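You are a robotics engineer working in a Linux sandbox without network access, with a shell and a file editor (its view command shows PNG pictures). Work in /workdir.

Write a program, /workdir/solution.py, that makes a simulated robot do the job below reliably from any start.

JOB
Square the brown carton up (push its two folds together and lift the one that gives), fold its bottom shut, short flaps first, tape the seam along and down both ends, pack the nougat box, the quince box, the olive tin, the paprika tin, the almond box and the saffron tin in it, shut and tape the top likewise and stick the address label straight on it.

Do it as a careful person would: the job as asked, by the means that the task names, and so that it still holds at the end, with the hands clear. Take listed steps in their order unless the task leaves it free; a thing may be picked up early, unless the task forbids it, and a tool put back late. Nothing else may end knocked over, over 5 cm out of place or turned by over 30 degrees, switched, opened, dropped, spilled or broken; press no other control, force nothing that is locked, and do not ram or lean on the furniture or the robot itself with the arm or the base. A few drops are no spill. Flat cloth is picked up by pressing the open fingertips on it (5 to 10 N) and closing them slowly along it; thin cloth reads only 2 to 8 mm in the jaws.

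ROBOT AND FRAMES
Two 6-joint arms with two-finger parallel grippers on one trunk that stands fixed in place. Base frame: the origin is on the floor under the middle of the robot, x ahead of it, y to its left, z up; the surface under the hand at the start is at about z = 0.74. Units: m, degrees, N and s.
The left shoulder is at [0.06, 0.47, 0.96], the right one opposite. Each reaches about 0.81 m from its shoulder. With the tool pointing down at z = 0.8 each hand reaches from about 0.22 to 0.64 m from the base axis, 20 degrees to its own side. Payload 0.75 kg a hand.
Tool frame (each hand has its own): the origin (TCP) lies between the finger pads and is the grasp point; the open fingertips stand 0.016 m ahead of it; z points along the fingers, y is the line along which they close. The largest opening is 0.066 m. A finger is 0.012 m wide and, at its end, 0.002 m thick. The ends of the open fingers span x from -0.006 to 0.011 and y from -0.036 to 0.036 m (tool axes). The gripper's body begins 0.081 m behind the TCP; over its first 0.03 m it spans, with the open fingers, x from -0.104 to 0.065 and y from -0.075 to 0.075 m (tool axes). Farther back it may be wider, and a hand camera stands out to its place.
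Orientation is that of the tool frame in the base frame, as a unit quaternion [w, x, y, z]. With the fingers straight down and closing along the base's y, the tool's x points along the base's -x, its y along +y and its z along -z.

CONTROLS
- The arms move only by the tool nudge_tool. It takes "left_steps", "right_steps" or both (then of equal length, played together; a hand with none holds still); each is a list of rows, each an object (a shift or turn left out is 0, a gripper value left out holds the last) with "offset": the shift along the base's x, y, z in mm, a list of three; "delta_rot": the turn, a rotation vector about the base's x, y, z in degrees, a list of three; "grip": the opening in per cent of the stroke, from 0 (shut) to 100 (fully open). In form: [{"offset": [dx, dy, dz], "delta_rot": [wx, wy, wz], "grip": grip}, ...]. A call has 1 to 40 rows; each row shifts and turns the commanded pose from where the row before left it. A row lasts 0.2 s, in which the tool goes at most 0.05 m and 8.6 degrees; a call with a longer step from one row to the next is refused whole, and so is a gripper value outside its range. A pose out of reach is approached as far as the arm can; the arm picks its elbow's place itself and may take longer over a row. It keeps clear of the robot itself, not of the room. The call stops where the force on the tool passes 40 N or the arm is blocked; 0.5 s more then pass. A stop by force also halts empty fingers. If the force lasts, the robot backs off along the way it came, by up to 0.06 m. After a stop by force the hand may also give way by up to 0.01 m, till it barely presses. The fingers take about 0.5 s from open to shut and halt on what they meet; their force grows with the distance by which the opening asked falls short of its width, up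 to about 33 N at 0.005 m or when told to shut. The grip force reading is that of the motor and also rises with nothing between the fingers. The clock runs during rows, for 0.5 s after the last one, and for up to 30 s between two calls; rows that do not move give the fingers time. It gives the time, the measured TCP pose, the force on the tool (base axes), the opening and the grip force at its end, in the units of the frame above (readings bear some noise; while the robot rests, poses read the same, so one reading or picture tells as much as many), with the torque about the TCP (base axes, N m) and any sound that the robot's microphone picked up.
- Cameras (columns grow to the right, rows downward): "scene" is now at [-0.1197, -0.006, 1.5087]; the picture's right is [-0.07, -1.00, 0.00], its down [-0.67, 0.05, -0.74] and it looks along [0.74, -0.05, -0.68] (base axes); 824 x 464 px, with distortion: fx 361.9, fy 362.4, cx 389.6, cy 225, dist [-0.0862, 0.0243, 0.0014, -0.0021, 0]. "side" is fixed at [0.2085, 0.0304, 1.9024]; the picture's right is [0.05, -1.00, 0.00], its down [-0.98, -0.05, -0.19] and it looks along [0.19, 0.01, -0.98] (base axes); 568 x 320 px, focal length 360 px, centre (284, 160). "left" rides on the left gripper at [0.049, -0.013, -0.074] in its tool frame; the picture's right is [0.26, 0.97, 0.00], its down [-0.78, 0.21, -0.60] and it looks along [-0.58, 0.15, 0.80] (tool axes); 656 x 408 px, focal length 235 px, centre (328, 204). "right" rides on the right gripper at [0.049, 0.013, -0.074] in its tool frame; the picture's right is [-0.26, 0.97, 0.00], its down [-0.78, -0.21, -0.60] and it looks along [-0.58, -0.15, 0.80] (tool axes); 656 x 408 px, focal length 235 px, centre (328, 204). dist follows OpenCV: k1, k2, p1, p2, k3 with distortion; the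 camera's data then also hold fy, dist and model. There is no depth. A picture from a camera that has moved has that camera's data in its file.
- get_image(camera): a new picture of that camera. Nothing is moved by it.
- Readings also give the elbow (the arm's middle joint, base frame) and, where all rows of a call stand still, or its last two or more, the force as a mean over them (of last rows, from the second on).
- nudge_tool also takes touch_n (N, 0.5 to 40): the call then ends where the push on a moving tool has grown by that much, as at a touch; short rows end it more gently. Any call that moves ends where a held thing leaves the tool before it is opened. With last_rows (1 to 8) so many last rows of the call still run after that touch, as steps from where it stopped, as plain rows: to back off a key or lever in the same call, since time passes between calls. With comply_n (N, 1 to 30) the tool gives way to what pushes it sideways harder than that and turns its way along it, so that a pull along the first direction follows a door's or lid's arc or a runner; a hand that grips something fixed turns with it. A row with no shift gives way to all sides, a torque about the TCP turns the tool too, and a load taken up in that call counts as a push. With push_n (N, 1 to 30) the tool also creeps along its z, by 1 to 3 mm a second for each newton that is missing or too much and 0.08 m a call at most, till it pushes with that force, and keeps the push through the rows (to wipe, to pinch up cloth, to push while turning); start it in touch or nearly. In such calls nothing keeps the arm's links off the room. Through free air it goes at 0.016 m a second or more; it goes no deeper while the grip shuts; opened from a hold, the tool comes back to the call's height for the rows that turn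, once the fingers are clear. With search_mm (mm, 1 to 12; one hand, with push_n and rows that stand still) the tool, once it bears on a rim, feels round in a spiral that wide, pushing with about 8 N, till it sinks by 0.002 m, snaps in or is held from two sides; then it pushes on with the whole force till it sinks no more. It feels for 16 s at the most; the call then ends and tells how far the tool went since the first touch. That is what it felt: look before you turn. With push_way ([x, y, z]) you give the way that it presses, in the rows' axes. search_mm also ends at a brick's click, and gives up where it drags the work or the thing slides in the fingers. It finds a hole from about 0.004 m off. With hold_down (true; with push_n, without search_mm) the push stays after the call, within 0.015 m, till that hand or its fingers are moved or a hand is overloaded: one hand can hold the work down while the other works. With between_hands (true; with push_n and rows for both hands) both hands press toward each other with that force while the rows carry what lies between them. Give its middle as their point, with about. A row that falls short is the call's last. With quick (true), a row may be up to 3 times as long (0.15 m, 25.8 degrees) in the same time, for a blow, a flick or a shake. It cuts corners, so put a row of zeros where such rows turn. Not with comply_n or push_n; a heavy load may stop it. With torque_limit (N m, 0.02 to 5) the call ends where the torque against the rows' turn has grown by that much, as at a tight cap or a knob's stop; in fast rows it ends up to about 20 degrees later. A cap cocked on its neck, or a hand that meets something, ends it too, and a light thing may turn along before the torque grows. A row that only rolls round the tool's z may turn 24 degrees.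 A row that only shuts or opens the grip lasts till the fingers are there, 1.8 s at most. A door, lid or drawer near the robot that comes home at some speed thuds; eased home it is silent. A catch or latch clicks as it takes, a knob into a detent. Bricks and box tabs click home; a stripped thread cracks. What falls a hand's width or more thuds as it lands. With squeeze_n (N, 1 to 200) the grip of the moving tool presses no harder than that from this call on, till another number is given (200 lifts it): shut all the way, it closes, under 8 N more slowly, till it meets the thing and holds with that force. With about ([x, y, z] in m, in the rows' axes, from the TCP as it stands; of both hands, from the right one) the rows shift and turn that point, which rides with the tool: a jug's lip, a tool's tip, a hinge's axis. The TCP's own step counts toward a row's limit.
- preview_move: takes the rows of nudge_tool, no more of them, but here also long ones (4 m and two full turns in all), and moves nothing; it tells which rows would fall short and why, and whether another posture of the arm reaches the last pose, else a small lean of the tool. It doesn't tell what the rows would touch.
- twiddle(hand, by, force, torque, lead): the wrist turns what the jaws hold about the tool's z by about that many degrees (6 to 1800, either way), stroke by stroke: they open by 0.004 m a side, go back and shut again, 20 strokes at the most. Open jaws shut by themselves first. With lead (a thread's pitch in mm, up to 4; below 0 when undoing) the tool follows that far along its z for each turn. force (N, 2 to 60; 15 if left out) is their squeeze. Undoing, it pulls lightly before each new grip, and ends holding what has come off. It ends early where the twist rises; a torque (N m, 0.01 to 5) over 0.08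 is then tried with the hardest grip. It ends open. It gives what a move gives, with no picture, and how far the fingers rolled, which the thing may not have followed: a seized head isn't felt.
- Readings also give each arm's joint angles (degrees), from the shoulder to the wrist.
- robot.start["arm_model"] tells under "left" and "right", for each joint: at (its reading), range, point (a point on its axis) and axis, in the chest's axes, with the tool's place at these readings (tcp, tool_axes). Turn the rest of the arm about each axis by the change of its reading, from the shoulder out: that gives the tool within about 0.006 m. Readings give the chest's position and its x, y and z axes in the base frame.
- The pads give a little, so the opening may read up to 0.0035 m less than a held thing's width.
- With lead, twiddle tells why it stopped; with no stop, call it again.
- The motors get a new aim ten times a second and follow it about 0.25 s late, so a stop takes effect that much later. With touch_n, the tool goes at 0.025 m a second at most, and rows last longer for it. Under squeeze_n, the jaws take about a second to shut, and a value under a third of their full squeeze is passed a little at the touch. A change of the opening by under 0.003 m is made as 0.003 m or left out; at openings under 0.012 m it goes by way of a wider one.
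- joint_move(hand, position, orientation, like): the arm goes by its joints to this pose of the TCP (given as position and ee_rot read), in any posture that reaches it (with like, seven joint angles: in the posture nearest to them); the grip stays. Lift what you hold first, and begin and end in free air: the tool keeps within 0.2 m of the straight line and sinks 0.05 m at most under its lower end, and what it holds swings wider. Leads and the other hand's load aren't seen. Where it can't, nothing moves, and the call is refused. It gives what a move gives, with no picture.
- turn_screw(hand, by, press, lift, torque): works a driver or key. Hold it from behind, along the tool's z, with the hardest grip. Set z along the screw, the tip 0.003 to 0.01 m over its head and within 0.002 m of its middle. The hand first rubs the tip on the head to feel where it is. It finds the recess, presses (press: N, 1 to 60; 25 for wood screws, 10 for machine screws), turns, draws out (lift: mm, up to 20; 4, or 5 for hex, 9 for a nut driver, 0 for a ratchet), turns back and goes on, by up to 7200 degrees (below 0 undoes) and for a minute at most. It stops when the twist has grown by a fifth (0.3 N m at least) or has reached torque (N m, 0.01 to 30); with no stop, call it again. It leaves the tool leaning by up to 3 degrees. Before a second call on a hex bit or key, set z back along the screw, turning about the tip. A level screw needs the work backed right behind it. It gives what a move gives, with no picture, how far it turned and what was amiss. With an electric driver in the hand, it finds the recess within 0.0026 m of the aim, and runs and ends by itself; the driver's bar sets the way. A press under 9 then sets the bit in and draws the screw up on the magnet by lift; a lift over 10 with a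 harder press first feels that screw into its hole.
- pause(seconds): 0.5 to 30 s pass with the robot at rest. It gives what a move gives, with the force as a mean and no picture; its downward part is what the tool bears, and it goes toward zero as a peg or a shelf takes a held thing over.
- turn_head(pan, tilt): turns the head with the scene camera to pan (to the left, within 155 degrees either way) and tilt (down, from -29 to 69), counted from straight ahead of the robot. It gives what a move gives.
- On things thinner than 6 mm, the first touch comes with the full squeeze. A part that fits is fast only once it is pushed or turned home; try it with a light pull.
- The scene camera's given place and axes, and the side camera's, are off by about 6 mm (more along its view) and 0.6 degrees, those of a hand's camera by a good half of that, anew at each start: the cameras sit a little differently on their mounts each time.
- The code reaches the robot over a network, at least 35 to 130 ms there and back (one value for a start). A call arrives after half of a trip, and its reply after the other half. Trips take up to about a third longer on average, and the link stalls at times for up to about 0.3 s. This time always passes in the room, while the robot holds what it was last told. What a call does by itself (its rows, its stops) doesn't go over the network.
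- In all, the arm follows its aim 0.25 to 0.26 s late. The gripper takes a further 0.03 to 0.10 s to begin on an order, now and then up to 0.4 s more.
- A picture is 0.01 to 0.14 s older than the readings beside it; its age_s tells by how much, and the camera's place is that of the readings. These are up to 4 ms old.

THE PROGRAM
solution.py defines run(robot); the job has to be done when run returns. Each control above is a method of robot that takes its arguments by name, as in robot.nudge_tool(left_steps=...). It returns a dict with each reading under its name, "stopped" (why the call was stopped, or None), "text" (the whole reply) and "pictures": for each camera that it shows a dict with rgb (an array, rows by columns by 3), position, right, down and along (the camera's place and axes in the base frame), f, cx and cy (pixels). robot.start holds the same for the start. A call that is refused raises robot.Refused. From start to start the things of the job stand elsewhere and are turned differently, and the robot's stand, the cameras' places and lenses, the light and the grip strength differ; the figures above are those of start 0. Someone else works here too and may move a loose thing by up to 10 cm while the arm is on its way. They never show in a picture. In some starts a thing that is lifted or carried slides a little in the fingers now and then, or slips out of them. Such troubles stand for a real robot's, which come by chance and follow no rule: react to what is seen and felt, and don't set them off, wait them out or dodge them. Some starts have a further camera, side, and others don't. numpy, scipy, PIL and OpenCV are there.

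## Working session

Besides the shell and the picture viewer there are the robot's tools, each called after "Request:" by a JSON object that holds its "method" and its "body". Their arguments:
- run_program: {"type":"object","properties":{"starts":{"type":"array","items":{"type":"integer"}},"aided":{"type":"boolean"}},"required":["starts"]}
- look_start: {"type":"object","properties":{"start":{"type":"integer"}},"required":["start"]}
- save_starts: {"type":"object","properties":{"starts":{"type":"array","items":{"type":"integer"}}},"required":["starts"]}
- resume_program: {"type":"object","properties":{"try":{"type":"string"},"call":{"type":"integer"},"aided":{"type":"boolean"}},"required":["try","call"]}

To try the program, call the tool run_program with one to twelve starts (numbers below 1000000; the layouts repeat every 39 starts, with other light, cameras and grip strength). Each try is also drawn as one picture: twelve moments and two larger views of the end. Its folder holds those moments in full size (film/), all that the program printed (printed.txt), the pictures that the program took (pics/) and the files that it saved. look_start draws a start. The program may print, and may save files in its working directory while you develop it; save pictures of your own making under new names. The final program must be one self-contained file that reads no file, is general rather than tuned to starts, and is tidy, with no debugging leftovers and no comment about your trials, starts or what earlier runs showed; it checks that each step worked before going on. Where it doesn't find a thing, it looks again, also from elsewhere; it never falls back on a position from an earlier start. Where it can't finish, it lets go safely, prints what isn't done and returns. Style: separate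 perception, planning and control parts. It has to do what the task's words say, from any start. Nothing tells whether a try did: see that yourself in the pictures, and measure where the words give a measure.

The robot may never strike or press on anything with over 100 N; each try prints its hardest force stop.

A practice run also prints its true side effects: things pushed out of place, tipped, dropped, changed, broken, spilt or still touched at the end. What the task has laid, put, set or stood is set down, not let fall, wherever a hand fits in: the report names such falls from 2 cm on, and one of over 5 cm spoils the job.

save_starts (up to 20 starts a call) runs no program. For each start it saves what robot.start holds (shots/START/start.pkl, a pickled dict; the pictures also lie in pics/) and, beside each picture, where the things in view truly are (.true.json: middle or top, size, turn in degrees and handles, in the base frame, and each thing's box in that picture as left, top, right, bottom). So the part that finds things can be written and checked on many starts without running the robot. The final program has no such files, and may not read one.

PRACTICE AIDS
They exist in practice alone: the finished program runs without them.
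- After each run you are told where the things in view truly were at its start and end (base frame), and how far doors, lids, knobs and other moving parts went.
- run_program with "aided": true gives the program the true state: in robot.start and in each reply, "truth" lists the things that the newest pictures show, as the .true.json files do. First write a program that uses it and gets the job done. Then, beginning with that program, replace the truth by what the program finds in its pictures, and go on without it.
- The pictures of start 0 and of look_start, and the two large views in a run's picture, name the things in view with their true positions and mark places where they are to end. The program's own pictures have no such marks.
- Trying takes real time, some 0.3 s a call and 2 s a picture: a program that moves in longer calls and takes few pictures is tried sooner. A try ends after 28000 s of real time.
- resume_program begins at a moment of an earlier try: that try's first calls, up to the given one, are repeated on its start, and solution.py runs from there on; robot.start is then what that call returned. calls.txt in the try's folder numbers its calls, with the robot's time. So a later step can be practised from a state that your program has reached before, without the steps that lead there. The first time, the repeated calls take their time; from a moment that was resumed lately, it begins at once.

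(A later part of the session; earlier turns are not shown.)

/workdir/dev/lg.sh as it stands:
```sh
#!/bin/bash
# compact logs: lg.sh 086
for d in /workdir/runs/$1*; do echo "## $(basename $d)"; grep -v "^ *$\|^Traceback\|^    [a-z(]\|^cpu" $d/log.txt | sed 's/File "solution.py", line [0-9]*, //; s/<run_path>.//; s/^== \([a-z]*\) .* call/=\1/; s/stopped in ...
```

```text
truly, at the start (base frame, m): brown carton middle [0.432, -0.013, 0.742], turned -77.0 degrees; nougat box middle [0.423, 0.295, 0.762], turned 88.0 degrees; brown carton inside top [0.391, -0.023, 0.813], turned -77.0 degrees; quince box middle [0.501, 0.24, 0.767], turned 88.0 degrees; olive tin middle [0.504, 0.344, 0.765], turned 88.0 degrees; paprika tin middle [0.581, 0.228, 0.77], turned 88.0 degrees; almond box middle [0.584, 0.342, 0.768], turned 88.0 degrees; saffron tin middle [0.646, 0.283, 0.762], turned 88.0 degrees; address label middle [0.498, -0.527, 0.815], turned -108.0 degrees; goods board middle [0.523, 0.292, 0.745], turned 88.0 degrees; brown carton left bottom flap middle [0.346, 0.002, 0.748], turned to 0.0 degrees (shut 90.0, open 0.0); brown carton front bottom flap middle [0.35, -0.033, 0.742], turned to 0.0 degrees (shut 90.0, open 0.0); brown carton back bottom flap middle [0.383, -0.169, 0.751], turned to 0.0 degrees (shut 90.0, open 0.0); brown carton left wall middle [0.424, 0.021, 0.748], turned to 2.0 degrees (shut 90.0, open 0.0); brown carton back wall middle [0.464, -0.149, 0.751], turned to 178.0 degrees (shut 90.0, open 0.0); brown carton left top flap middle [0.501, 0.039, 0.748], turned to 0.0 degrees (shut 90.0, open 0.0)
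truly, at the end (base frame, m): brown carton middle [0.329, 0.007, 0.79], turned 29.0 degrees; nougat box middle [0.415, -0.031, 0.759], turned 119.0 degrees; brown carton inside top [0.364, -0.056, 0.748], turned 29.0 degrees; quince box middle [0.375, -0.079, 0.76], turned 119.0 degrees; olive tin middle [0.295, -0.064, 0.762], turned -65.0 degrees; paprika tin middle [0.348, -0.026, 0.763], turned 117.0 degrees; almond box middle [0.376, -0.08, 0.795], turned 119.0 degrees; saffron tin middle [0.345, -0.023, 0.795], turned 117.0 degrees; address label middle [0.383, -0.085, 0.841], turned -60.0 degrees; label feeder middle [0.535, -0.538, 0.777], turned -108.0 degrees; green tape gun middle [0.511, -0.374, 0.769], turned -2.0 degrees; goods board middle [0.523, 0.292, 0.745], turned 88.0 degrees; brown carton left top flap middle [0.302, -0.091, 0.832], turned to 93.5 degrees (shut 90.0, open 0.0); brown carton back top flap middle [0.382, -0.087, 0.838], turned to 90.6 degrees (shut 90.0, open 0.0); brown carton back wall middle [0.4, -0.118, 0.79], turned to 90.4 degrees (shut 90.0, open 0.0)
truly, parts that move: brown carton left bottom flap turns from 90 (shut) to 0 (open) degrees: 0 at the start, 0 to 139.8 on the way, 89.7 at the end; brown carton front bottom flap turns from 90 (shut) to 0 (open) degrees: 0 at the start, -2.6 to 90.6 on the way, 90 at the end; brown carton back bottom flap turns from 90 (shut) to 0 (open) degrees: 0 at the start, -9.9 to 90.6 on the way, 90 at the end; brown carton left wall turns from 90 (shut) to 0 (open) degrees: 2 at the start, 2 to 135 on the way, 89.6 at the end; brown carton back wall turns from 90 (shut) to 0 (open) degrees: 178 at the start, 45 to 178 on the way, 90.4 at the end; brown carton left top flap turns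 from 90 (shut) to 0 (open) degrees: 0 at the start, -1.7 to 139.6 on the way, 93.5 at the end; brown carton front top flap turns from 90 (shut) to 0 (open) degrees: 0 at the start, -123 to 90.7 on the way, 90.6 at the end; brown carton back top flap turns from 90 (shut) to 0 (open) degrees: 0 at the start, -127.3 to 90.7 on the way, 90.6 at the end

start 404: the program ran to its end; ended at 1078 s after 569 calls; force stops 0; side effects: none; picture: runs/120_start404/film.png
truly, at the start (base frame, m): brown carton middle [0.46, 0.067, 0.742], turned -98.0 degrees; nougat box middle [0.54, 0.489, 0.762], turned -28.0 degrees; brown carton inside top [0.418, 0.073, 0.813], turned -98.0 degrees; quince box middle [0.456, 0.443, 0.767], turned -28.0 degrees; olive tin middle [0.547, 0.394, 0.765], turned -28.0 degrees; paprika tin middle [0.409, 0.378, 0.77], turned -28.0 degrees; almond box middle [0.509, 0.323, 0.768], turned -28.0 degrees; saffron tin middle [0.429, 0.294, 0.762], turned -28.0 degrees; address label middle [0.517, -0.44, 0.815], turned -121.0 degrees; brown carton back bottom flap middle [0.358, -0.06, 0.751], turned to 0.0 degrees (shut 90.0, open 0.0); brown carton front bottom flap middle [0.377, 0.078, 0.742], turned to 0.0 degrees (shut 90.0, open 0.0); brown carton left bottom flap middle [0.385, 0.112, 0.748], turned to 0.0 degrees (shut 90.0, open 0.0); brown carton back wall middle [0.441, -0.072, 0.751], turned to 178.0 degrees (shut 90.0, open 0.0); brown carton left wall middle [0.465, 0.102, 0.748], turned to 2.0 degrees (shut 90.0, open 0.0); brown carton back top flap middle [0.524, -0.083, 0.751], turned to 0.0 degrees (shut 90.0, open 0.0); brown carton front top flap middle [0.543, 0.056, 0.742], turned to 0.0 degrees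 (shut 90.0, open 0.0)
truly, at the end (base frame, m): brown carton middle [0.336, 0.004, 0.79], turned 29.0 degrees; nougat box middle [0.425, -0.026, 0.759], turned 118.0 degrees; quince box middle [0.384, -0.077, 0.761], turned 119.0 degrees; olive tin middle [0.31, -0.069, 0.762], turned -61.0 degrees; paprika tin middle [0.354, -0.026, 0.763], turned -61.0 degrees; almond box middle [0.383, -0.081, 0.795], turned -62.0 degrees; saffron tin middle [0.352, -0.027, 0.795], turned -61.0 degrees; address label middle [0.517, -0.44, 0.815], turned -121.0 degrees; label feeder middle [0.55, -0.46, 0.777], turned -121.0 degrees; goods board middle [0.492, 0.401, 0.745], turned -28.0 degrees; brown carton back top flap middle [0.395, -0.101, 0.866], turned to 38.9 degrees (shut 90.0, open 0.0); green tape gun middle [0.545, -0.256, 0.769], turned 18.0 degrees; brown carton left top flap middle [0.309, -0.093, 0.837], turned to 85.7 degrees (shut 90.0, open 0.0); brown carton back wall middle [0.406, -0.121, 0.79], turned to 89.9 degrees (shut 90.0, open 0.0)
truly, parts that move: brown carton back bottom flap turns from 90 (shut) to 0 (open) degrees: 0 at the start, -10.3 to 90.7 on the way, 90 at the end; brown carton front bottom flap turns from 90 (shut) to 0 (open) degrees: 0 at the start, -0.5 to 90.7 on the way, 90 at the end; brown carton left bottom flap turns from 90 (shut) to 0 (open) degrees: 0 at the start, -0.1 to 142.8 on the way, 89.7 at the end; brown carton back wall turns from 90 (shut) to 0 (open) degrees: 178 at the start, 45 to 178 on the way, 89.9 at the end; brown carton left wall turns from 90 (shut) to 0 (open) degrees: 2 at the start, 2 to 135 on the way, 90.1 at the end; brown carton back top flap turns from 90 (shut) to 0 (open) degrees: 0 at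 the start, -129.4 to 90.8 on the way, 38.9 at the end; brown carton front top flap turns from 90 (shut) to 0 (open) degrees: 0 at the start, -121.7 to 90.8 on the way, 48.5 at the end; brown carton left top flap turns from 90 (shut) to 0 (open) degrees: 0 at the start, 0 to 138.9 on the way, 85.7 at the end

start 405: the program ran to its end; ended at 1480 s after 752 calls; force stops 0; side effects: none; picture: runs/120_start405/film.png
truly, at the start (base frame, m): nougat box middle [0.626, 0.499, 0.762], turned -95.0 degrees; brown carton inside top [0.343, 0.156, 0.813], turned -70.0 degrees; quince box middle [0.552, 0.559, 0.767], turned -95.0 degrees; olive tin middle [0.542, 0.455, 0.765], turned -95.0 degrees; paprika tin middle [0.473, 0.576, 0.77], turned -95.0 degrees; almond box middle [0.462, 0.463, 0.768], turned -95.0 degrees; saffron tin middle [0.404, 0.525, 0.762], turned -95.0 degrees; address label middle [0.452, -0.326, 0.815], turned -112.0 degrees; brown carton back bottom flap middle [0.351, 0.01, 0.751], turned to 0.0 degrees (shut 90.0, open 0.0); brown carton front bottom flap middle [0.304, 0.142, 0.742], turned to 0.0 degrees (shut 90.0, open 0.0); brown carton left bottom flap middle [0.295, 0.176, 0.748], turned to 0.0 degrees (shut 90.0, open 0.0); brown carton back wall middle [0.43, 0.038, 0.751], turned to 178.0 degrees (shut 90.0, open 0.0); brown carton left wall middle [0.371, 0.203, 0.748], turned to 2.0 degrees (shut 90.0, open 0.0); brown carton back top flap middle [0.509, 0.066, 0.751], turned to 0.0 degrees (shut 90.0, open 0.0); green tape gun middle [0.423, -0.159, 0.769], turned 2.0 degrees; brown carton front top flap middle [0.462, 0.198, 0.742], turned to 0.0 degrees (shut 90.0, open 0.0)
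truly, at the end (base frame, m): brown carton middle [0.337, 0.105, 0.79], turned 30.0 degrees; nougat box middle [0.427, 0.061, 0.759], turned 118.0 degrees; brown carton inside top [0.372, 0.042, 0.748], turned 30.0 degrees; quince box middle [0.388, 0.017, 0.76], turned 119.0 degrees; olive tin middle [0.308, 0.03, 0.762], turned -61.0 degrees; paprika tin middle [0.355, 0.072, 0.763], turned 121.0 degrees; almond box middle [0.386, 0.017, 0.795], turned -61.0 degrees; saffron tin middle [0.35, 0.072, 0.795], turned -61.0 degrees; address label middle [0.388, 0.014, 0.84], turned -62.0 degrees; label feeder middle [0.487, -0.34, 0.777], turned -112.0 degrees; goods board middle [0.527, 0.509, 0.745], turned -95.0 degrees; green tape gun middle [0.422, -0.155, 0.769], turned 5.0 degrees
truly, parts that move: brown carton back bottom flap turns from 90 (shut) to 0 (open) degrees: 0 at the start, -9 to 90.5 on the way, 90 at the end; brown carton front bottom flap turns from 90 (shut) to 0 (open) degrees: 0 at the start, -1.9 to 90.5 on the way, 90 at the end; brown carton left bottom flap turns from 90 (shut) to 0 (open) degrees: 0 at the start, 0 to 138.3 on the way, 89.7 at the end; brown carton back wall turns from 90 (shut) to 0 (open) degrees: 178 at the start, 45 to 178 on the way, 90.4 at the end; brown carton left wall turns from 90 (shut) to 0 (open) degrees: 2 at the start, 2 to 135 on the way, 89.6 at the end; brown carton back top flap turns from 90 (shut) to 0 (open) degrees: 0 at the start, -130.6 to 90.7 on the way, 90.5 at the end; brown carton front top flap turns from 90 (shut) to 0 (open) degrees: 0 at the start, -120.9 to 90.7 on the way, 90.5 at the end; brown carton left top flap turns from 90 (shut) to 0 (open) degrees: 0 at the start, -0.8 to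 138.8 on the way, 92.6 at the end

start 406: the program ran to its end; ended at 1301 s after 681 calls; force stops 0; side effects: none; picture: runs/120_start406/film.png
truly, at the start (base frame, m): brown carton middle [0.449, 0.137, 0.742], turned -103.0 degrees; nougat box middle [0.313, 0.413, 0.762], turned 88.0 degrees; brown carton inside top [0.408, 0.147, 0.813], turned -103.0 degrees; quince box middle [0.391, 0.359, 0.767], turned 88.0 degrees; olive tin middle [0.395, 0.463, 0.765], turned 88.0 degrees; paprika tin middle [0.471, 0.346, 0.77], turned 88.0 degrees; almond box middle [0.474, 0.46, 0.768], turned 88.0 degrees; saffron tin middle [0.537, 0.401, 0.762], turned 88.0 degrees; address label middle [0.395, -0.37, 0.815], turned -122.0 degrees; brown carton back bottom flap middle [0.335, 0.021, 0.751], turned to 0.0 degrees (shut 90.0, open 0.0); brown carton back wall middle [0.417, 0.001, 0.751], turned to 178.0 degrees (shut 90.0, open 0.0); brown carton front bottom flap middle [0.368, 0.157, 0.742], turned to 0.0 degrees (shut 90.0, open 0.0); brown carton left bottom flap middle [0.38, 0.19, 0.748], turned to 0.0 degrees (shut 90.0, open 0.0); brown carton left wall middle [0.457, 0.171, 0.748], turned to 2.0 degrees (shut 90.0, open 0.0); brown carton back top flap middle [0.498, -0.018, 0.751], turned to 0.0 degrees (shut 90.0, open 0.0); goods board middle [0.413, 0.41, 0.745], turned 88.0 degrees
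truly, at the end (base frame, m): brown carton middle [0.337, 0.006, 0.79], turned 28.0 degrees; nougat box middle [0.423, -0.035, 0.759], turned -60.0 degrees; brown carton inside top [0.371, -0.057, 0.748], turned 28.0 degrees; quince box middle [0.385, -0.08, 0.76], turned -64.0 degrees; olive tin middle [0.308, -0.069, 0.762], turned -64.0 degrees; paprika tin middle [0.357, -0.028, 0.763], turned 113.0 degrees; almond box middle [0.384, -0.083, 0.795], turned 118.0 degrees; saffron tin middle [0.355, -0.028, 0.795], turned 117.0 degrees; address label middle [0.385, -0.089, 0.84], turned -62.0 degrees; label feeder middle [0.427, -0.39, 0.777], turned -122.0 degrees; goods board middle [0.413, 0.41, 0.745], turned 88.0 degrees; green tape gun middle [0.428, -0.225, 0.769], turned 13.0 degrees; brown carton left top flap middle [0.308, -0.091, 0.832], turned to 94.0 degrees (shut 90.0, open 0.0); brown carton back top flap middle [0.387, -0.09, 0.838], turned to 90.6 degrees (shut 90.0, open 0.0); brown carton back wall middle [0.404, -0.121, 0.79], turned to 89.9 degrees (shut 90.0, open 0.0)
truly, parts that move: brown carton back bottom flap turns from 90 (shut) to 0 (open) degrees: 0 at the start, -9.6 to 90.7 on the way, 90 at the end; brown carton back wall turns from 90 (shut) to 0 (open) degrees: 178 at the start, 45 to 178 on the way, 89.9 at the end; brown carton front bottom flap turns from 90 (shut) to 0 (open) degrees: 0 at the start, -1.6 to 90.7 on the way, 90 at the end; brown carton left bottom flap turns from 90 (shut) to 0 (open) degrees: 0 at the start, 0 to 142.8 on the way, 89.7 at the end; brown carton left wall turns from 90 (shut) to 0 (open) degrees: 2 at the start, 2 to 135 on the way, 90.1 at the end; brown carton back top flap turns from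 90 (shut) to 0 (open) degrees: 0 at the start, -123.1 to 90.7 on the way, 90.6 at the end; brown carton front top flap turns from 90 (shut) to 0 (open) degrees: 0 at the start, -127.2 to 90.8 on the way, 90.6 at the end; brown carton left top flap turns from 90 (shut) to 0 (open) degrees: 0 at the start, -0.3 to 139.4 on the way, 94 at the end

start 407: the program ran to its end; ended at 1280 s after 661 calls; force stops 0; side effects: none; picture: runs/120_start407/film.png
truly, at the start (base frame, m): brown carton middle [0.405, 0.068, 0.742], turned -90.0 degrees; nougat box middle [0.415, 0.449, 0.762], turned 79.0 degrees; brown carton inside top [0.363, 0.068, 0.813], turned -90.0 degrees; quince box middle [0.484, 0.383, 0.767], turned 79.0 degrees; olive tin middle [0.503, 0.485, 0.765], turned 79.0 degrees; paprika tin middle [0.56, 0.358, 0.77], turned 79.0 degrees; almond box middle [0.582, 0.47, 0.768], turned 79.0 degrees; saffron tin middle [0.634, 0.402, 0.762], turned 79.0 degrees; address label middle [0.437, -0.415, 0.815], turned -90.0 degrees; brown carton back bottom flap middle [0.322, -0.072, 0.751], turned to 0.0 degrees (shut 90.0, open 0.0); brown carton front bottom flap middle [0.322, 0.068, 0.742], turned to 0.0 degrees (shut 90.0, open 0.0); brown carton back wall middle [0.405, -0.072, 0.751], turned to 178.0 degrees (shut 90.0, open 0.0); brown carton left bottom flap middle [0.326, 0.103, 0.748], turned to 0.0 degrees (shut 90.0, open 0.0); brown carton left wall middle [0.405, 0.103, 0.748], turned to 2.0 degrees (shut 90.0, open 0.0); brown carton back top flap middle [0.489, -0.072, 0.751], turned to 0.0 degrees (shut 90.0, open 0.0); brown carton front top flap middle [0.489, 0.068, 0.742], turned to 0.0 degrees (shut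 90.0, open 0.0)
truly, at the end (base frame, m): brown carton middle [0.334, 0.005, 0.79], turned 30.0 degrees; nougat box middle [0.423, -0.032, 0.759], turned -61.0 degrees; brown carton inside top [0.37, -0.057, 0.748], turned 30.0 degrees; olive tin middle [0.31, -0.065, 0.762], turned 118.0 degrees; paprika tin middle [0.351, -0.025, 0.763], turned 119.0 degrees; almond box middle [0.382, -0.081, 0.795], turned 121.0 degrees; saffron tin middle [0.353, -0.027, 0.795], turned -57.0 degrees; address label middle [0.389, -0.087, 0.841], turned -61.0 degrees; label feeder middle [0.475, -0.415, 0.777], turned -90.0 degrees; goods board middle [0.513, 0.43, 0.745], turned 79.0 degrees; green tape gun middle [0.433, -0.262, 0.769], turned 1.0 degrees; brown carton left top flap middle [0.308, -0.093, 0.833], turned to 92.6 degrees (shut 90.0, open 0.0); brown carton back top flap middle [0.388, -0.089, 0.838], turned to 90.5 degrees (shut 90.0, open 0.0); brown carton back wall middle [0.405, -0.119, 0.79], turned to 89.9 degrees (shut 90.0, open 0.0)
truly, parts that move: brown carton back bottom flap turns from 90 (shut) to 0 (open) degrees: 0 at the start, -8.9 to 90.7 on the way, 90 at the end; brown carton front bottom flap turns from 90 (shut) to 0 (open) degrees: 0 at the start, -1.5 to 90.7 on the way, 90 at the end; brown carton back wall turns from 90 (shut) to 0 (open) degrees: 178 at the start, 45 to 178 on the way, 89.9 at the end; brown carton left bottom flap turns from 90 (shut) to 0 (open) degrees: 0 at the start, 0 to 140.7 on the way, 89.7 at the end; brown carton left wall turns from 90 (shut) to 0 (open) degrees: 2 at the start, 2 to 135 on the way, 90.1 at the end; brown carton back top flap turns from 90 (shut) to 0 (open) degrees: 0 at the start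, -128.3 to 90.8 on the way, 90.5 at the end; brown carton front top flap turns from 90 (shut) to 0 (open) degrees: 0 at the start, -120.7 to 90.8 on the way, 90.5 at the end; brown carton left top flap turns from 90 (shut) to 0 (open) degrees: 0 at the start, 0 to 139.2 on the way, 92.6 at the end

start 408: the program ran to its end; ended at 1143 s after 590 calls; force stops 0; side effects: none; picture: runs/120_start408/film.png
truly, at the start (base frame, m): nougat box middle [0.538, 0.22, 0.762], turned 164.0 degrees; brown carton inside top [0.43, -0.011, 0.813], turned -111.0 degrees; quince box middle [0.61, 0.282, 0.767], turned 164.0 degrees; olive tin middle [0.51, 0.311, 0.765], turned 164.0 degrees; paprika tin middle [0.641, 0.356, 0.77], turned 164.0 degrees; almond box middle [0.532, 0.388, 0.768], turned 164.0 degrees; saffron tin middle [0.604, 0.434, 0.762], turned 164.0 degrees; address label middle [0.479, -0.486, 0.815], turned -103.0 degrees; brown carton back bottom flap middle [0.34, -0.126, 0.751], turned to 0.0 degrees (shut 90.0, open 0.0); brown carton front bottom flap middle [0.391, 0.004, 0.742], turned to 0.0 degrees (shut 90.0, open 0.0); brown carton back wall middle [0.419, -0.156, 0.751], turned to 178.0 degrees (shut 90.0, open 0.0); brown carton left bottom flap middle [0.407, 0.036, 0.748], turned to 0.0 degrees (shut 90.0, open 0.0); brown carton left wall middle [0.482, 0.007, 0.748], turned to 2.0 degrees (shut 90.0, open 0.0); brown carton back top flap middle [0.497, -0.186, 0.751], turned to 0.0 degrees (shut 90.0, open 0.0); brown carton front top flap middle [0.547, -0.056, 0.742], turned to 0.0 degrees (shut 90.0, open 0.0); brown carton left top flap middle [0.556, -0.022, 0.748], turned to 0.0 degrees (shut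 90.0, open 0.0)
truly, at the end (base frame, m): brown carton middle [0.332, 0.002, 0.79], turned 29.0 degrees; nougat box middle [0.421, -0.037, 0.759], turned 119.0 degrees; brown carton inside top [0.366, -0.061, 0.748], turned 29.0 degrees; quince box middle [0.38, -0.09, 0.76], turned 118.0 degrees; olive tin middle [0.305, -0.069, 0.762], turned -68.0 degrees; paprika tin middle [0.349, -0.033, 0.761], turned 118.0 degrees; almond box middle [0.382, -0.089, 0.795], turned 118.0 degrees; saffron tin middle [0.353, -0.035, 0.791], turned 117.0 degrees; address label middle [0.386, -0.091, 0.84], turned -62.0 degrees; label feeder middle [0.516, -0.495, 0.777], turned -103.0 degrees; goods board middle [0.565, 0.316, 0.745], turned 164.0 degrees; green tape gun middle [0.562, -0.3, 0.769], turned 7.0 degrees; brown carton left top flap middle [0.304, -0.095, 0.832], turned to 93.4 degrees (shut 90.0, open 0.0); brown carton back top flap middle [0.384, -0.092, 0.838], turned to 90.6 degrees (shut 90.0, open 0.0); brown carton back wall middle [0.402, -0.124, 0.79], turned to 90.5 degrees (shut 90.0, open 0.0)
truly, parts that move: brown carton back bottom flap turns from 90 (shut) to 0 (open) degrees: 0 at the start, -9.8 to 90.6 on the way, 90 at the end; brown carton front bottom flap turns from 90 (shut) to 0 (open) degrees: 0 at the start, -0.5 to 90.6 on the way, 90 at the end; brown carton back wall turns from 90 (shut) to 0 (open) degrees: 178 at the start, 45 to 178 on the way, 90.5 at the end; brown carton left bottom flap turns from 90 (shut) to 0 (open) degrees: 0 at the start, 0 to 140.6 on the way, 89.7 at the end; brown carton left wall turns from 90 (shut) to 0 (open) degrees: 2 at the start, 2 to 135 on the way, 89.5 at the end; brown carton back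 top flap turns from 90 (shut) to 0 (open) degrees: 0 at the start, -126.4 to 90.7 on the way, 90.6 at the end; brown carton front top flap turns from 90 (shut) to 0 (open) degrees: 0 at the start, -122.3 to 90.7 on the way, 90.6 at the end; brown carton left top flap turns from 90 (shut) to 0 (open) degrees: 0 at the start, 0 to 139.4 on the way, 93.4 at the end

start 409: the program ran to its end; ended at 1107 s after 571 calls; force stops 0; side effects: none; picture: runs/120_start409/film.png
truly, at the start (base frame, m): brown carton middle [0.456, 0.077, 0.742], turned -95.0 degrees; nougat box middle [0.66, 0.345, 0.762], turned -144.0 degrees; brown carton inside top [0.414, 0.08, 0.813], turned -95.0 degrees; quince box middle [0.655, 0.44, 0.767], turned -144.0 degrees; olive tin middle [0.571, 0.379, 0.765], turned -144.0 degrees; paprika tin middle [0.616, 0.511, 0.77], turned -144.0 degrees; almond box middle [0.524, 0.444, 0.768], turned -144.0 degrees; saffron tin middle [0.532, 0.529, 0.762], turned -144.0 degrees; address label middle [0.514, -0.416, 0.815], turned -103.0 degrees; brown carton back bottom flap middle [0.361, -0.056, 0.751], turned to 0.0 degrees (shut 90.0, open 0.0); brown carton front bottom flap middle [0.372, 0.084, 0.742], turned to 0.0 degrees (shut 90.0, open 0.0); brown carton back wall middle [0.444, -0.063, 0.751], turned to 178.0 degrees (shut 90.0, open 0.0); brown carton left bottom flap middle [0.379, 0.118, 0.748], turned to 0.0 degrees (shut 90.0, open 0.0); brown carton left wall middle [0.459, 0.112, 0.748], turned to 2.0 degrees (shut 90.0, open 0.0); goods board middle [0.601, 0.426, 0.745], turned -144.0 degrees; brown carton back top flap middle [0.528, -0.07, 0.751], turned to 0.0 degrees (shut 90.0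, open 0.0)
truly, at the end (base frame, m): brown carton middle [0.33, 0.004, 0.79], turned 29.0 degrees; nougat box middle [0.418, -0.041, 0.759], turned 116.0 degrees; brown carton inside top [0.364, -0.059, 0.748], turned 29.0 degrees; quince box middle [0.378, -0.087, 0.76], turned 117.0 degrees; olive tin middle [0.303, -0.066, 0.762], turned 120.0 degrees; paprika tin middle [0.348, -0.029, 0.763], turned 119.0 degrees; almond box middle [0.377, -0.086, 0.795], turned 118.0 degrees; address label middle [0.384, -0.09, 0.84], turned -61.0 degrees; label feeder middle [0.551, -0.425, 0.777], turned -103.0 degrees; green tape gun middle [0.501, -0.253, 0.769], turned 0.0 degrees; goods board middle [0.601, 0.426, 0.745], turned -144.0 degrees; brown carton left top flap middle [0.303, -0.093, 0.833], turned to 91.9 degrees (shut 90.0, open 0.0); brown carton back top flap middle [0.383, -0.09, 0.838], turned to 90.5 degrees (shut 90.0, open 0.0); brown carton back wall middle [0.4, -0.121, 0.79], turned to 90.6 degrees (shut 90.0, open 0.0)
truly, parts that move: brown carton back bottom flap turns from 90 (shut) to 0 (open) degrees: 0 at the start, -8.9 to 90.4 on the way, 90 at the end; brown carton front bottom flap turns from 90 (shut) to 0 (open) degrees: 0 at the start, -1.9 to 90.4 on the way, 90 at the end; brown carton back wall turns from 90 (shut) to 0 (open) degrees: 178 at the start, 45 to 178 on the way, 90.6 at the end; brown carton left bottom flap turns from 90 (shut) to 0 (open) degrees: 0 at the start, 0 to 142.8 on the way, 89.7 at the end; brown carton left wall turns from 90 (shut) to 0 (open) degrees: 2 at the start, 2 to 135 on the way, 89.4 at the end; brown carton back top flap turns from 90 (shut) to 0 (open) degrees: 0 at the start, -123.3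 to 90.7 on the way, 90.5 at the end; brown carton front top flap turns from 90 (shut) to 0 (open) degrees: 0 at the start, -122.5 to 90.6 on the way, 90.5 at the end; brown carton left top flap turns from 90 (shut) to 0 (open) degrees: 0 at the start, 0 to 138.9 on the way, 91.9 at the end

start 410: the program ran to its end; ended at 1097 s after 557 calls; force stops 0; side effects: none; picture: runs/120_start410/film.png
truly, at the start (base frame, m): brown carton middle [0.4, 0.159, 0.742], turned -77.0 degrees; nougat box middle [0.425, 0.405, 0.762], turned 97.0 degrees; brown carton inside top [0.359, 0.149, 0.813], turned -77.0 degrees; quince box middle [0.511, 0.363, 0.767], turned 97.0 degrees; olive tin middle [0.498, 0.466, 0.765], turned 97.0 degrees; paprika tin middle [0.591, 0.363, 0.77], turned 97.0 degrees; almond box middle [0.577, 0.476, 0.768], turned 97.0 degrees; saffron tin middle [0.648, 0.427, 0.762], turned 97.0 degrees; address label middle [0.421, -0.458, 0.815], turned -69.0 degrees; brown carton back bottom flap middle [0.35, 0.004, 0.751], turned to 0.0 degrees (shut 90.0, open 0.0); brown carton front bottom flap middle [0.319, 0.14, 0.742], turned to 0.0 degrees (shut 90.0, open 0.0); brown carton left bottom flap middle [0.314, 0.175, 0.748], turned to 0.0 degrees (shut 90.0, open 0.0); brown carton back wall middle [0.432, 0.023, 0.751], turned to 178.0 degrees (shut 90.0, open 0.0); brown carton left wall middle [0.392, 0.193, 0.748], turned to 2.0 degrees (shut 90.0, open 0.0); brown carton back top flap middle [0.514, 0.042, 0.751], turned to 0.0 degrees (shut 90.0, open 0.0); brown carton front top flap middle [0.482, 0.178, 0.742], turned to 0.0 degrees (shut 90.0, open 0.0)
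truly, at the end (base frame, m): brown carton middle [0.341, 0.012, 0.79], turned 31.0 degrees; nougat box middle [0.429, -0.022, 0.759], turned 121.0 degrees; quince box middle [0.396, -0.071, 0.76], turned 120.0 degrees; olive tin middle [0.318, -0.063, 0.762], turned 119.0 degrees; paprika tin middle [0.362, -0.016, 0.763], turned -58.0 degrees; almond box middle [0.394, -0.069, 0.795], turned 123.0 degrees; saffron tin middle [0.362, -0.017, 0.795], turned 121.0 degrees; address label middle [0.394, -0.077, 0.84], turned -61.0 degrees; label feeder middle [0.457, -0.445, 0.777], turned -69.0 degrees; goods board middle [0.524, 0.417, 0.745], turned 97.0 degrees; green tape gun middle [0.451, -0.286, 0.769], turned 0.0 degrees; brown carton left top flap middle [0.317, -0.086, 0.831], turned to 94.4 degrees (shut 90.0, open 0.0)
truly, parts that move: brown carton back bottom flap turns from 90 (shut) to 0 (open) degrees: 0 at the start, -9.6 to 90.5 on the way, 90 at the end; brown carton front bottom flap turns from 90 (shut) to 0 (open) degrees: 0 at the start, -1.3 to 90.5 on the way, 90 at the end; brown carton left bottom flap turns from 90 (shut) to 0 (open) degrees: 0 at the start, 0 to 140 on the way, 89.7 at the end; brown carton back wall turns from 90 (shut) to 0 (open) degrees: 178 at the start, 45 to 178 on the way, 90 at the end; brown carton left wall turns from 90 (shut) to 0 (open) degrees: 2 at the start, 2 to 135 on the way, 90 at the end; brown carton back top flap turns from 90 (shut) to 0 (open) degrees: 0 at the start, -122.9 to 90.8 on the way, 90.7 at the end; brown carton front top flap turns from 90 (shut) to 0 (open) degrees: 0 at the start, -123.2 to 90.8 on the way, 90.6 at the end; brown carton left top flap turns from 90 (shut) to 0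 (open) degrees: 0 at the start, 0 to 139.2 on the way, 94.4 at the end
solution.py:3046: UserWarning: Optimal rotation is not uniquely or poorly defined for the given sets of vectors.
  A=np.array([P[n] for n in ns]); B=np.array([T[n]['centre'] for n in ns]); R=Rotation.align_vectors(B-B.mean(0),A-A.mean(0))[0].as_matrix(); K=Pose(B.mean(0)-R@A.mean(0),R)

start 411: the program ran to its end; ended at 962 s after 535 calls; force stops 0; side effects: none; picture: runs/120_start411/film.png
truly, at the start (base frame, m): brown carton middle [0.433, 0.027, 0.742], turned -82.0 degrees; nougat box middle [0.494, 0.258, 0.762], turned 168.0 degrees; brown carton inside top [0.391, 0.021, 0.813], turned -82.0 degrees; quince box middle [0.562, 0.325, 0.767], turned 168.0 degrees; olive tin middle [0.461, 0.347, 0.765], turned 168.0 degrees; paprika tin middle [0.589, 0.401, 0.77], turned 168.0 degrees; almond box middle [0.478, 0.425, 0.768], turned 168.0 degrees; saffron tin middle [0.547, 0.476, 0.762], turned 168.0 degrees; address label middle [0.419, -0.497, 0.815], turned -66.0 degrees; goods board middle [0.516, 0.356, 0.745], turned 168.0 degrees; brown carton back bottom flap middle [0.371, -0.124, 0.751], turned to 0.0 degrees (shut 90.0, open 0.0); brown carton front bottom flap middle [0.35, 0.015, 0.742], turned to 0.0 degrees (shut 90.0, open 0.0); brown carton left bottom flap middle [0.349, 0.05, 0.748], turned to 0.0 degrees (shut 90.0, open 0.0); brown carton back wall middle [0.454, -0.111, 0.751], turned to 178.0 degrees (shut 90.0, open 0.0); brown carton left wall middle [0.428, 0.062, 0.748], turned to 2.0 degrees (shut 90.0, open 0.0); brown carton left top flap middle [0.507, 0.073, 0.748], turned to 0.0 degrees (shut 90.0, open 0.0)
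truly, at the end (base frame, m): brown carton middle [0.333, -0.018, 0.859], turned -151.0 degrees; nougat box middle [0.494, 0.258, 0.762], turned 168.0 degrees; brown carton inside top [0.368, -0.081, 0.901], turned -151.0 degrees; quince box middle [0.562, 0.325, 0.767], turned 168.0 degrees; olive tin middle [0.461, 0.347, 0.765], turned 168.0 degrees; paprika tin middle [0.589, 0.401, 0.77], turned 168.0 degrees; almond box middle [0.478, 0.425, 0.768], turned 168.0 degrees; saffron tin middle [0.547, 0.476, 0.762], turned 168.0 degrees; address label middle [0.419, -0.497, 0.815], turned -66.0 degrees; label feeder middle [0.454, -0.482, 0.777], turned -66.0 degrees; green tape gun middle [0.491, -0.297, 0.769], turned 0.0 degrees; goods board middle [0.516, 0.356, 0.745], turned 168.0 degrees; brown carton right bottom flap middle [0.305, -0.115, 0.903], turned to 90.0 degrees (shut 90.0, open 0.0); brown carton back wall middle [0.402, -0.144, 0.859], turned to 90.2 degrees (shut 90.0, open 0.0); brown carton back bottom flap middle [0.385, -0.113, 0.907], turned to 90.3 degrees (shut 90.0, open 0.0); brown carton right wall middle [0.274, -0.133, 0.859], turned to 89.8 degrees (shut 90.0, open 0.0)
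truly, parts that move: brown carton back bottom flap turns from 90 (shut) to 0 (open) degrees: 0 at the start, -8.6 to 90.6 on the way, 90.3 at the end; brown carton front bottom flap turns from 90 (shut) to 0 (open) degrees: 0 at the start, -1.6 to 90.6 on the way, 90.3 at the end; brown carton left bottom flap turns from 90 (shut) to 0 (open) degrees: 0 at the start, 0 to 141.4 on the way, 90 at the end; brown carton back wall turns from 90 (shut) to 0 (open) degrees: 178 at the start, 45 to 178 on the way, 90.2 at the end; brown carton left wall turns from 90 (shut) to 0 (open) degrees: 2 at the start, 2 to 135 on the way, 89.8 at the end; brown carton left top flap turns from 90 (shut) to 0 (open) degrees: 0 at the start, 0 to 0 on the way, -0 at the end; brown carton back top flap turns from 90 (shut) to 0 (open) degrees: 0 at the start, -0.6 to 1.1 on the way, -0.2 at the end; brown carton front top flap turns from 90 (shut) to 0 (open) degrees: 0 at the start, 0 to 1.6 on the way, 1.6 at the end
```

```bash
cd /workdir; dev/lg.sh 120 190 | sed 's/ t[0-9]* *=/ =/g; s/  */ /g' | grep -v "abreast\|span True\|POP \| far \|^flat"
```

```text
## 120_start400
=finding 0 t0 
=squaring 46 t105 
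=standing 77 =folding 86 t201 
=taping 146 t332 
 taped True 226 s 250 320 r 587 l 567 366
=turning 226 =packing 254 =folding 371 t741 
=taping 435 t899 
 taped True 498 s 176 295 r 567 l 545 457
=sticking 498 =putting 541 == end call 541 t1083 
## 120_start401
=finding 0 t0 
=squaring 46 t101 
=standing 77 =folding 86 t193 
=taping 146 t326 
 taped True 220 s 163 350 r 609 l 615 211
=turning 220 t437 
=packing 249 =folding 372 t726 
=taping 436 t882 
 taped False 501 s 132 364 r 589 l 623 3
 tape 502 up [369, -59] y29 c90.2 [90, 89, 94, 91] !!VISION up [366, -61] y29 c92.6 [90, 72, 90, 89]
 line_up 505 up [369, -59] y29 c90.2 [94, 91, 94, 91] !!VISION up [366, -62] y29 c93.3 [90, 72, 90, 89]
 taped True 591 s 135 416 r 501 l 621 184
=sticking 591 =putting 630 == end call 630 t1204 
## 120_start402
=finding 0 t0 
=squaring 46 t98 
=standing 77 =folding 86 t186 
=taping 178 t374 
 taped True 244 s 220 137 r 622 l 507 308
=turning 244 =packing 275 t556 
 !300 t601 send 5 (left hand): the held thing left the tool; the commanded p [1.3, -1.2, -2.1] [0.2, 0.3, 0.9]
 nougat box 304 !!VISION [1, 9, 0] 2 tilt 0
 dropped 308 nougat box True [100, 42, 24] [466, 332, 762] true ([468, 330, 762], 0)
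 !355 t704 send 5 (left hand): the held thing left the tool; the commanded p [-0.4, -0.4, -1.6] [-0.1, 0.3, -0.5]
 olive tin 363 !!VISION [-6, 12, 0] 1 tilt 0
 dropped 363 olive tin True [66, 44, 30] [548, 399, 765] true ([554, 387, 765], 0)
 in run
 in pack_all
 in pack
 in stow
Failure: the saffron tin does not go in

## 120_start403
=finding 0 t0 
=squaring 46 t101 
=standing 102 =folding 111 t239 
=taping 230 t482 
 taped True 306 s 235 204 r 603 l 561 330
=turning 306 =packing 337 t676 
 olive tin 398 !!VISION [7, 3, 0] 3 tilt 0
 dropped 402 olive tin True [66, 44, 30] [452, 328, 765] true ([450, 328, 765], 0)
=folding 479 t913 
=taping 543 t1070 
 taped True 616 s 186 246 r 608 l 513 343
=sticking 616 =putting 660 == end call 660 t1259 
## 120_start404
=finding 0 t0 
=squaring 48 t99 
=standing 102 =folding 111 t227 
=taping 189 t400 
 taped True 260 s 172 328 r 545 l 630 388
=turning 260 =packing 290 =folding 412 t808 
=taping 476 t965 
 in run
 in tape
 in ready_gun
Failure: the tape gun does not stay in the hand

## 120_start405
=finding 0 t0 
 !53 t120 send 5 (right hand): the held thing left the tool; the commanded [0.4, -0.6, -0.8] [-0.9, -0.7, -2.4]
=squaring 88 t168 
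=standing 119 =folding 128 t258 
=taping 201 t430 
 gun 226 al -140 sd -3 up -41 p 72 roll 0 yaw 5 | true al -134 sd -1 up -36 p 73 roll 1 yaw 3 shift [-2, 0, 2] turn [ 1. -0. 2.] w22.3 
 taped True 274 s 269 442 r 552 l 627 393
=turning 274 t539 
=packing 305 t625 
 !370 t736 send 5 (left hand): the held thing left the tool; the commanded p [0.0, 0.5, -1.0] [-0.1, -0.3, 0.1]
 olive tin 374 !!VISION [9, 6, 0] 4 tilt 0
 olive tin 378 !!VISION [-7, 9, 18] 2 tilt 0
 dropped 378 olive tin True [44, 30, 66] [528, 466, 783] true ([535, 457, 765], 0)
 olive tin 380 !!VISION [-2, 18, 18] -2 tilt 0
 olive tin 385 !!VISION [-2, 21, 18] 0 tilt 0
 olive tin 390 !!VISION [5, 28, 18] 4 tilt 0
 olive tin 394 !!VISION [-10, 3, 18] -3 tilt 0
 dropped 394 olive tin True [44, 30, 66] [525, 461, 783] true ([535, 457, 765], 0)
 olive tin 399 !!VISION [-2, 17, 18] 3 tilt 0
 olive tin 404 !!VISION [5, 22, 18] 4 tilt 0
 dropped 408 olive tin True [66, 44, 30] [535, 459, 765] true ([535, 457, 765], 0)
 !418 t841 send 5 (left hand): the held thing left the tool; the commanded p [0.2, -0.4, 0.7] [-0.1, -0.6, 0.0]
 olive tin 421 !!VISION [7, 5, 0] 1 tilt 0
 olive tin 425 !!VISION [-4, 10, 7] -2 tilt 0
 dropped 425 olive tin True [66, 30, 44] [533, 469, 772] true ([537, 458, 765], 0)
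 olive tin 432 !!VISION [1, -8, 7] 7 tilt 0
 olive tin 435 !!VISION [9, -3, 7] 1 tilt 0
 olive tin 439 !!VISION [-7, 8, 18] -1 tilt 0
 dropped 439 olive tin True [44, 30, 66] [530, 466, 783] true ([537, 458, 765], 0)
 olive tin 455 !!VISION [-8, 5, 18] 0 tilt 0
 dropped 455 olive tin True [44, 30, 66] [529, 463, 783] true ([537, 458, 765], 0)
 olive tin 462 !!VISION [-4, 16, 18] 0 tilt 0
 olive tin 467 !!VISION [3, 21, 18] 1 tilt 0
 dropped 471 olive tin True [66, 44, 30] [535, 459, 765] true ([537, 458, 765], 0)
=folding 544 t1080 
=taping 608 t1233 
 taped True 676 s 224 249 r 520 l 620 329
=sticking 676 =putting 714 == end call 752 t1479 
## 120_start406
=finding 0 t0 
=squaring 69 t129 
=standing 100 t197 
 which 109 on [412, -3] y-106 c79.9 [-1, -1, 0, -1] d [-3, 1] -1.7 2.2
=folding 109 t218 
=taping 197 t410 
 taped False 273 s 237 471 r 610 l 566 3
 tape 274 on [354, -67] y34 c90.2 [90, 89, 94, 90] !!VISION on [352, -68] y34 c92.0 [90, 67, 90, 86]
 line_up 277 on [354, -67] y34 c90.2 [93, 91, 94, 90] !!VISION on [351, -69] y34 c92.5 [90, 68, 90, 86]
 taped True 362 s 240 427 r 602 l 585 229
=turning 362 t674 
=packing 392 =folding 516 t972 
=taping 575 t1122 
 taped True 644 s 205 309 r 592 l 623 269
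=sticking 644 =putting 681 == end call 681 t1301 
## 120_start407
=finding 0 t0 
=squaring 46 t98 
=standing 77 =folding 86 t190 
=taping 162 t368 
 taped True 233 s 256 264 r 613 l 621 445
=turning 233 t482 
=packing 264 =folding 393 t783 
=taping 455 t939 
 taped False 525 s 203 267 r 519 l 602 8
 tape 526 up [369, -59] y30 c89.9 [90, 89, 95, 91] !!VISION up [366, -60] y29 c90.8 [90, 71, 90, 83]
 line_up 529 up [368, -60] y30 c89.9 [95, 91, 95, 91] !!VISION up [366, -61] y28 c90.6 [90, 71, 90, 84]
 taped True 619 s 206 259 r 557 l 604 123
=sticking 619 =putting 661 == end call 661 t1280 
## 120_start408
=finding 0 t0 
=squaring 46 t99 
=standing 77 =folding 86 t188 
=taping 160 t359 
 taped True 228 s 177 145 r 552 l 599 284
=turning 228 =packing 259 t544 
 paprika tin 337 !!VISION [3, 0, 0] 9 tilt 0
 paprika tin 340 !!VISION [11, 6, 0] 3 tilt 0
 paprika tin 344 !!VISION [-5, 5, 0] 25 tilt 0
 dropped 344 paprika tin True [50, 36, 40] [589, 281, 770] true ([595, 276, 770], 0)
 paprika tin 353 !!VISION [-1, -1, 0] -7 tilt 0
 !357 t705 send 3 (left hand): the held thing left the tool; the commanded p [-0.8, 1.4, -2.5] [0.3, 1.2, 0.3]
 dropped 364 paprika tin True [50, 36, 40] [576, 218, 770] true ([579, 213, 768], 90)
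 saffron tin 401 !!VISION [-7, 11, 0] -84 tilt 0
 saffron tin 403 !!VISION [-5, 6, 0] 4 tilt 0
=folding 423 t813 
=taping 484 t965 
 taped True 552 s 99 256 r 504 l 604 382
=sticking 552 =putting 590 == end call 590 t1142 
## 120_start409
=finding 0 t0 
=squaring 46 t97 
=standing 77 =folding 86 t187 
=taping 162 t362 
 taped True 233 s 201 162 r 597 l 602 112
=turning 233 =packing 261 t544 
 nougat box 285 !!VISION [-67, -90, 0] -72 tilt 0
 nougat box 288 !!VISION [-17, 3, 0] -6 tilt 0
 dropped 292 nougat box True [100, 42, 24] [624, 344, 762] true ([623, 343, 762], 0)
=folding 399 t773 
=taping 460 t925 
 taped True 529 s 159 232 r 602 l 591 159
=sticking 529 =putting 571 == end call 571 t1107 
## 120_start410
=finding 0 t0 
=squaring 52 t109 
=standing 83 =folding 92 t198 
=taping 168 t371 
 taped True 239 s 225 141 r 612 l 596 431
=turning 239 =packing 270 =folding 393 t771 
=taping 451 t920 
 taped True 523 s 185 301 r 538 l 600 328
=sticking 523 =putting 557 == end call 557 t1096 
## 120_start411
=finding 0 t0 
=squaring 46 t105 
=standing 77 =folding 86 t196 
=taping 178 t384 
 taped False 251 s 235 172 r 554 l 566 6
 taped False 340 s 230 159 r 547 l 559 7
 taped False 426 s 230 167 r 546 l 557 1
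 taped False 510 s 229 149 r 542 l 559 6
 in run
 in tape
Failure: the tape does not take
```

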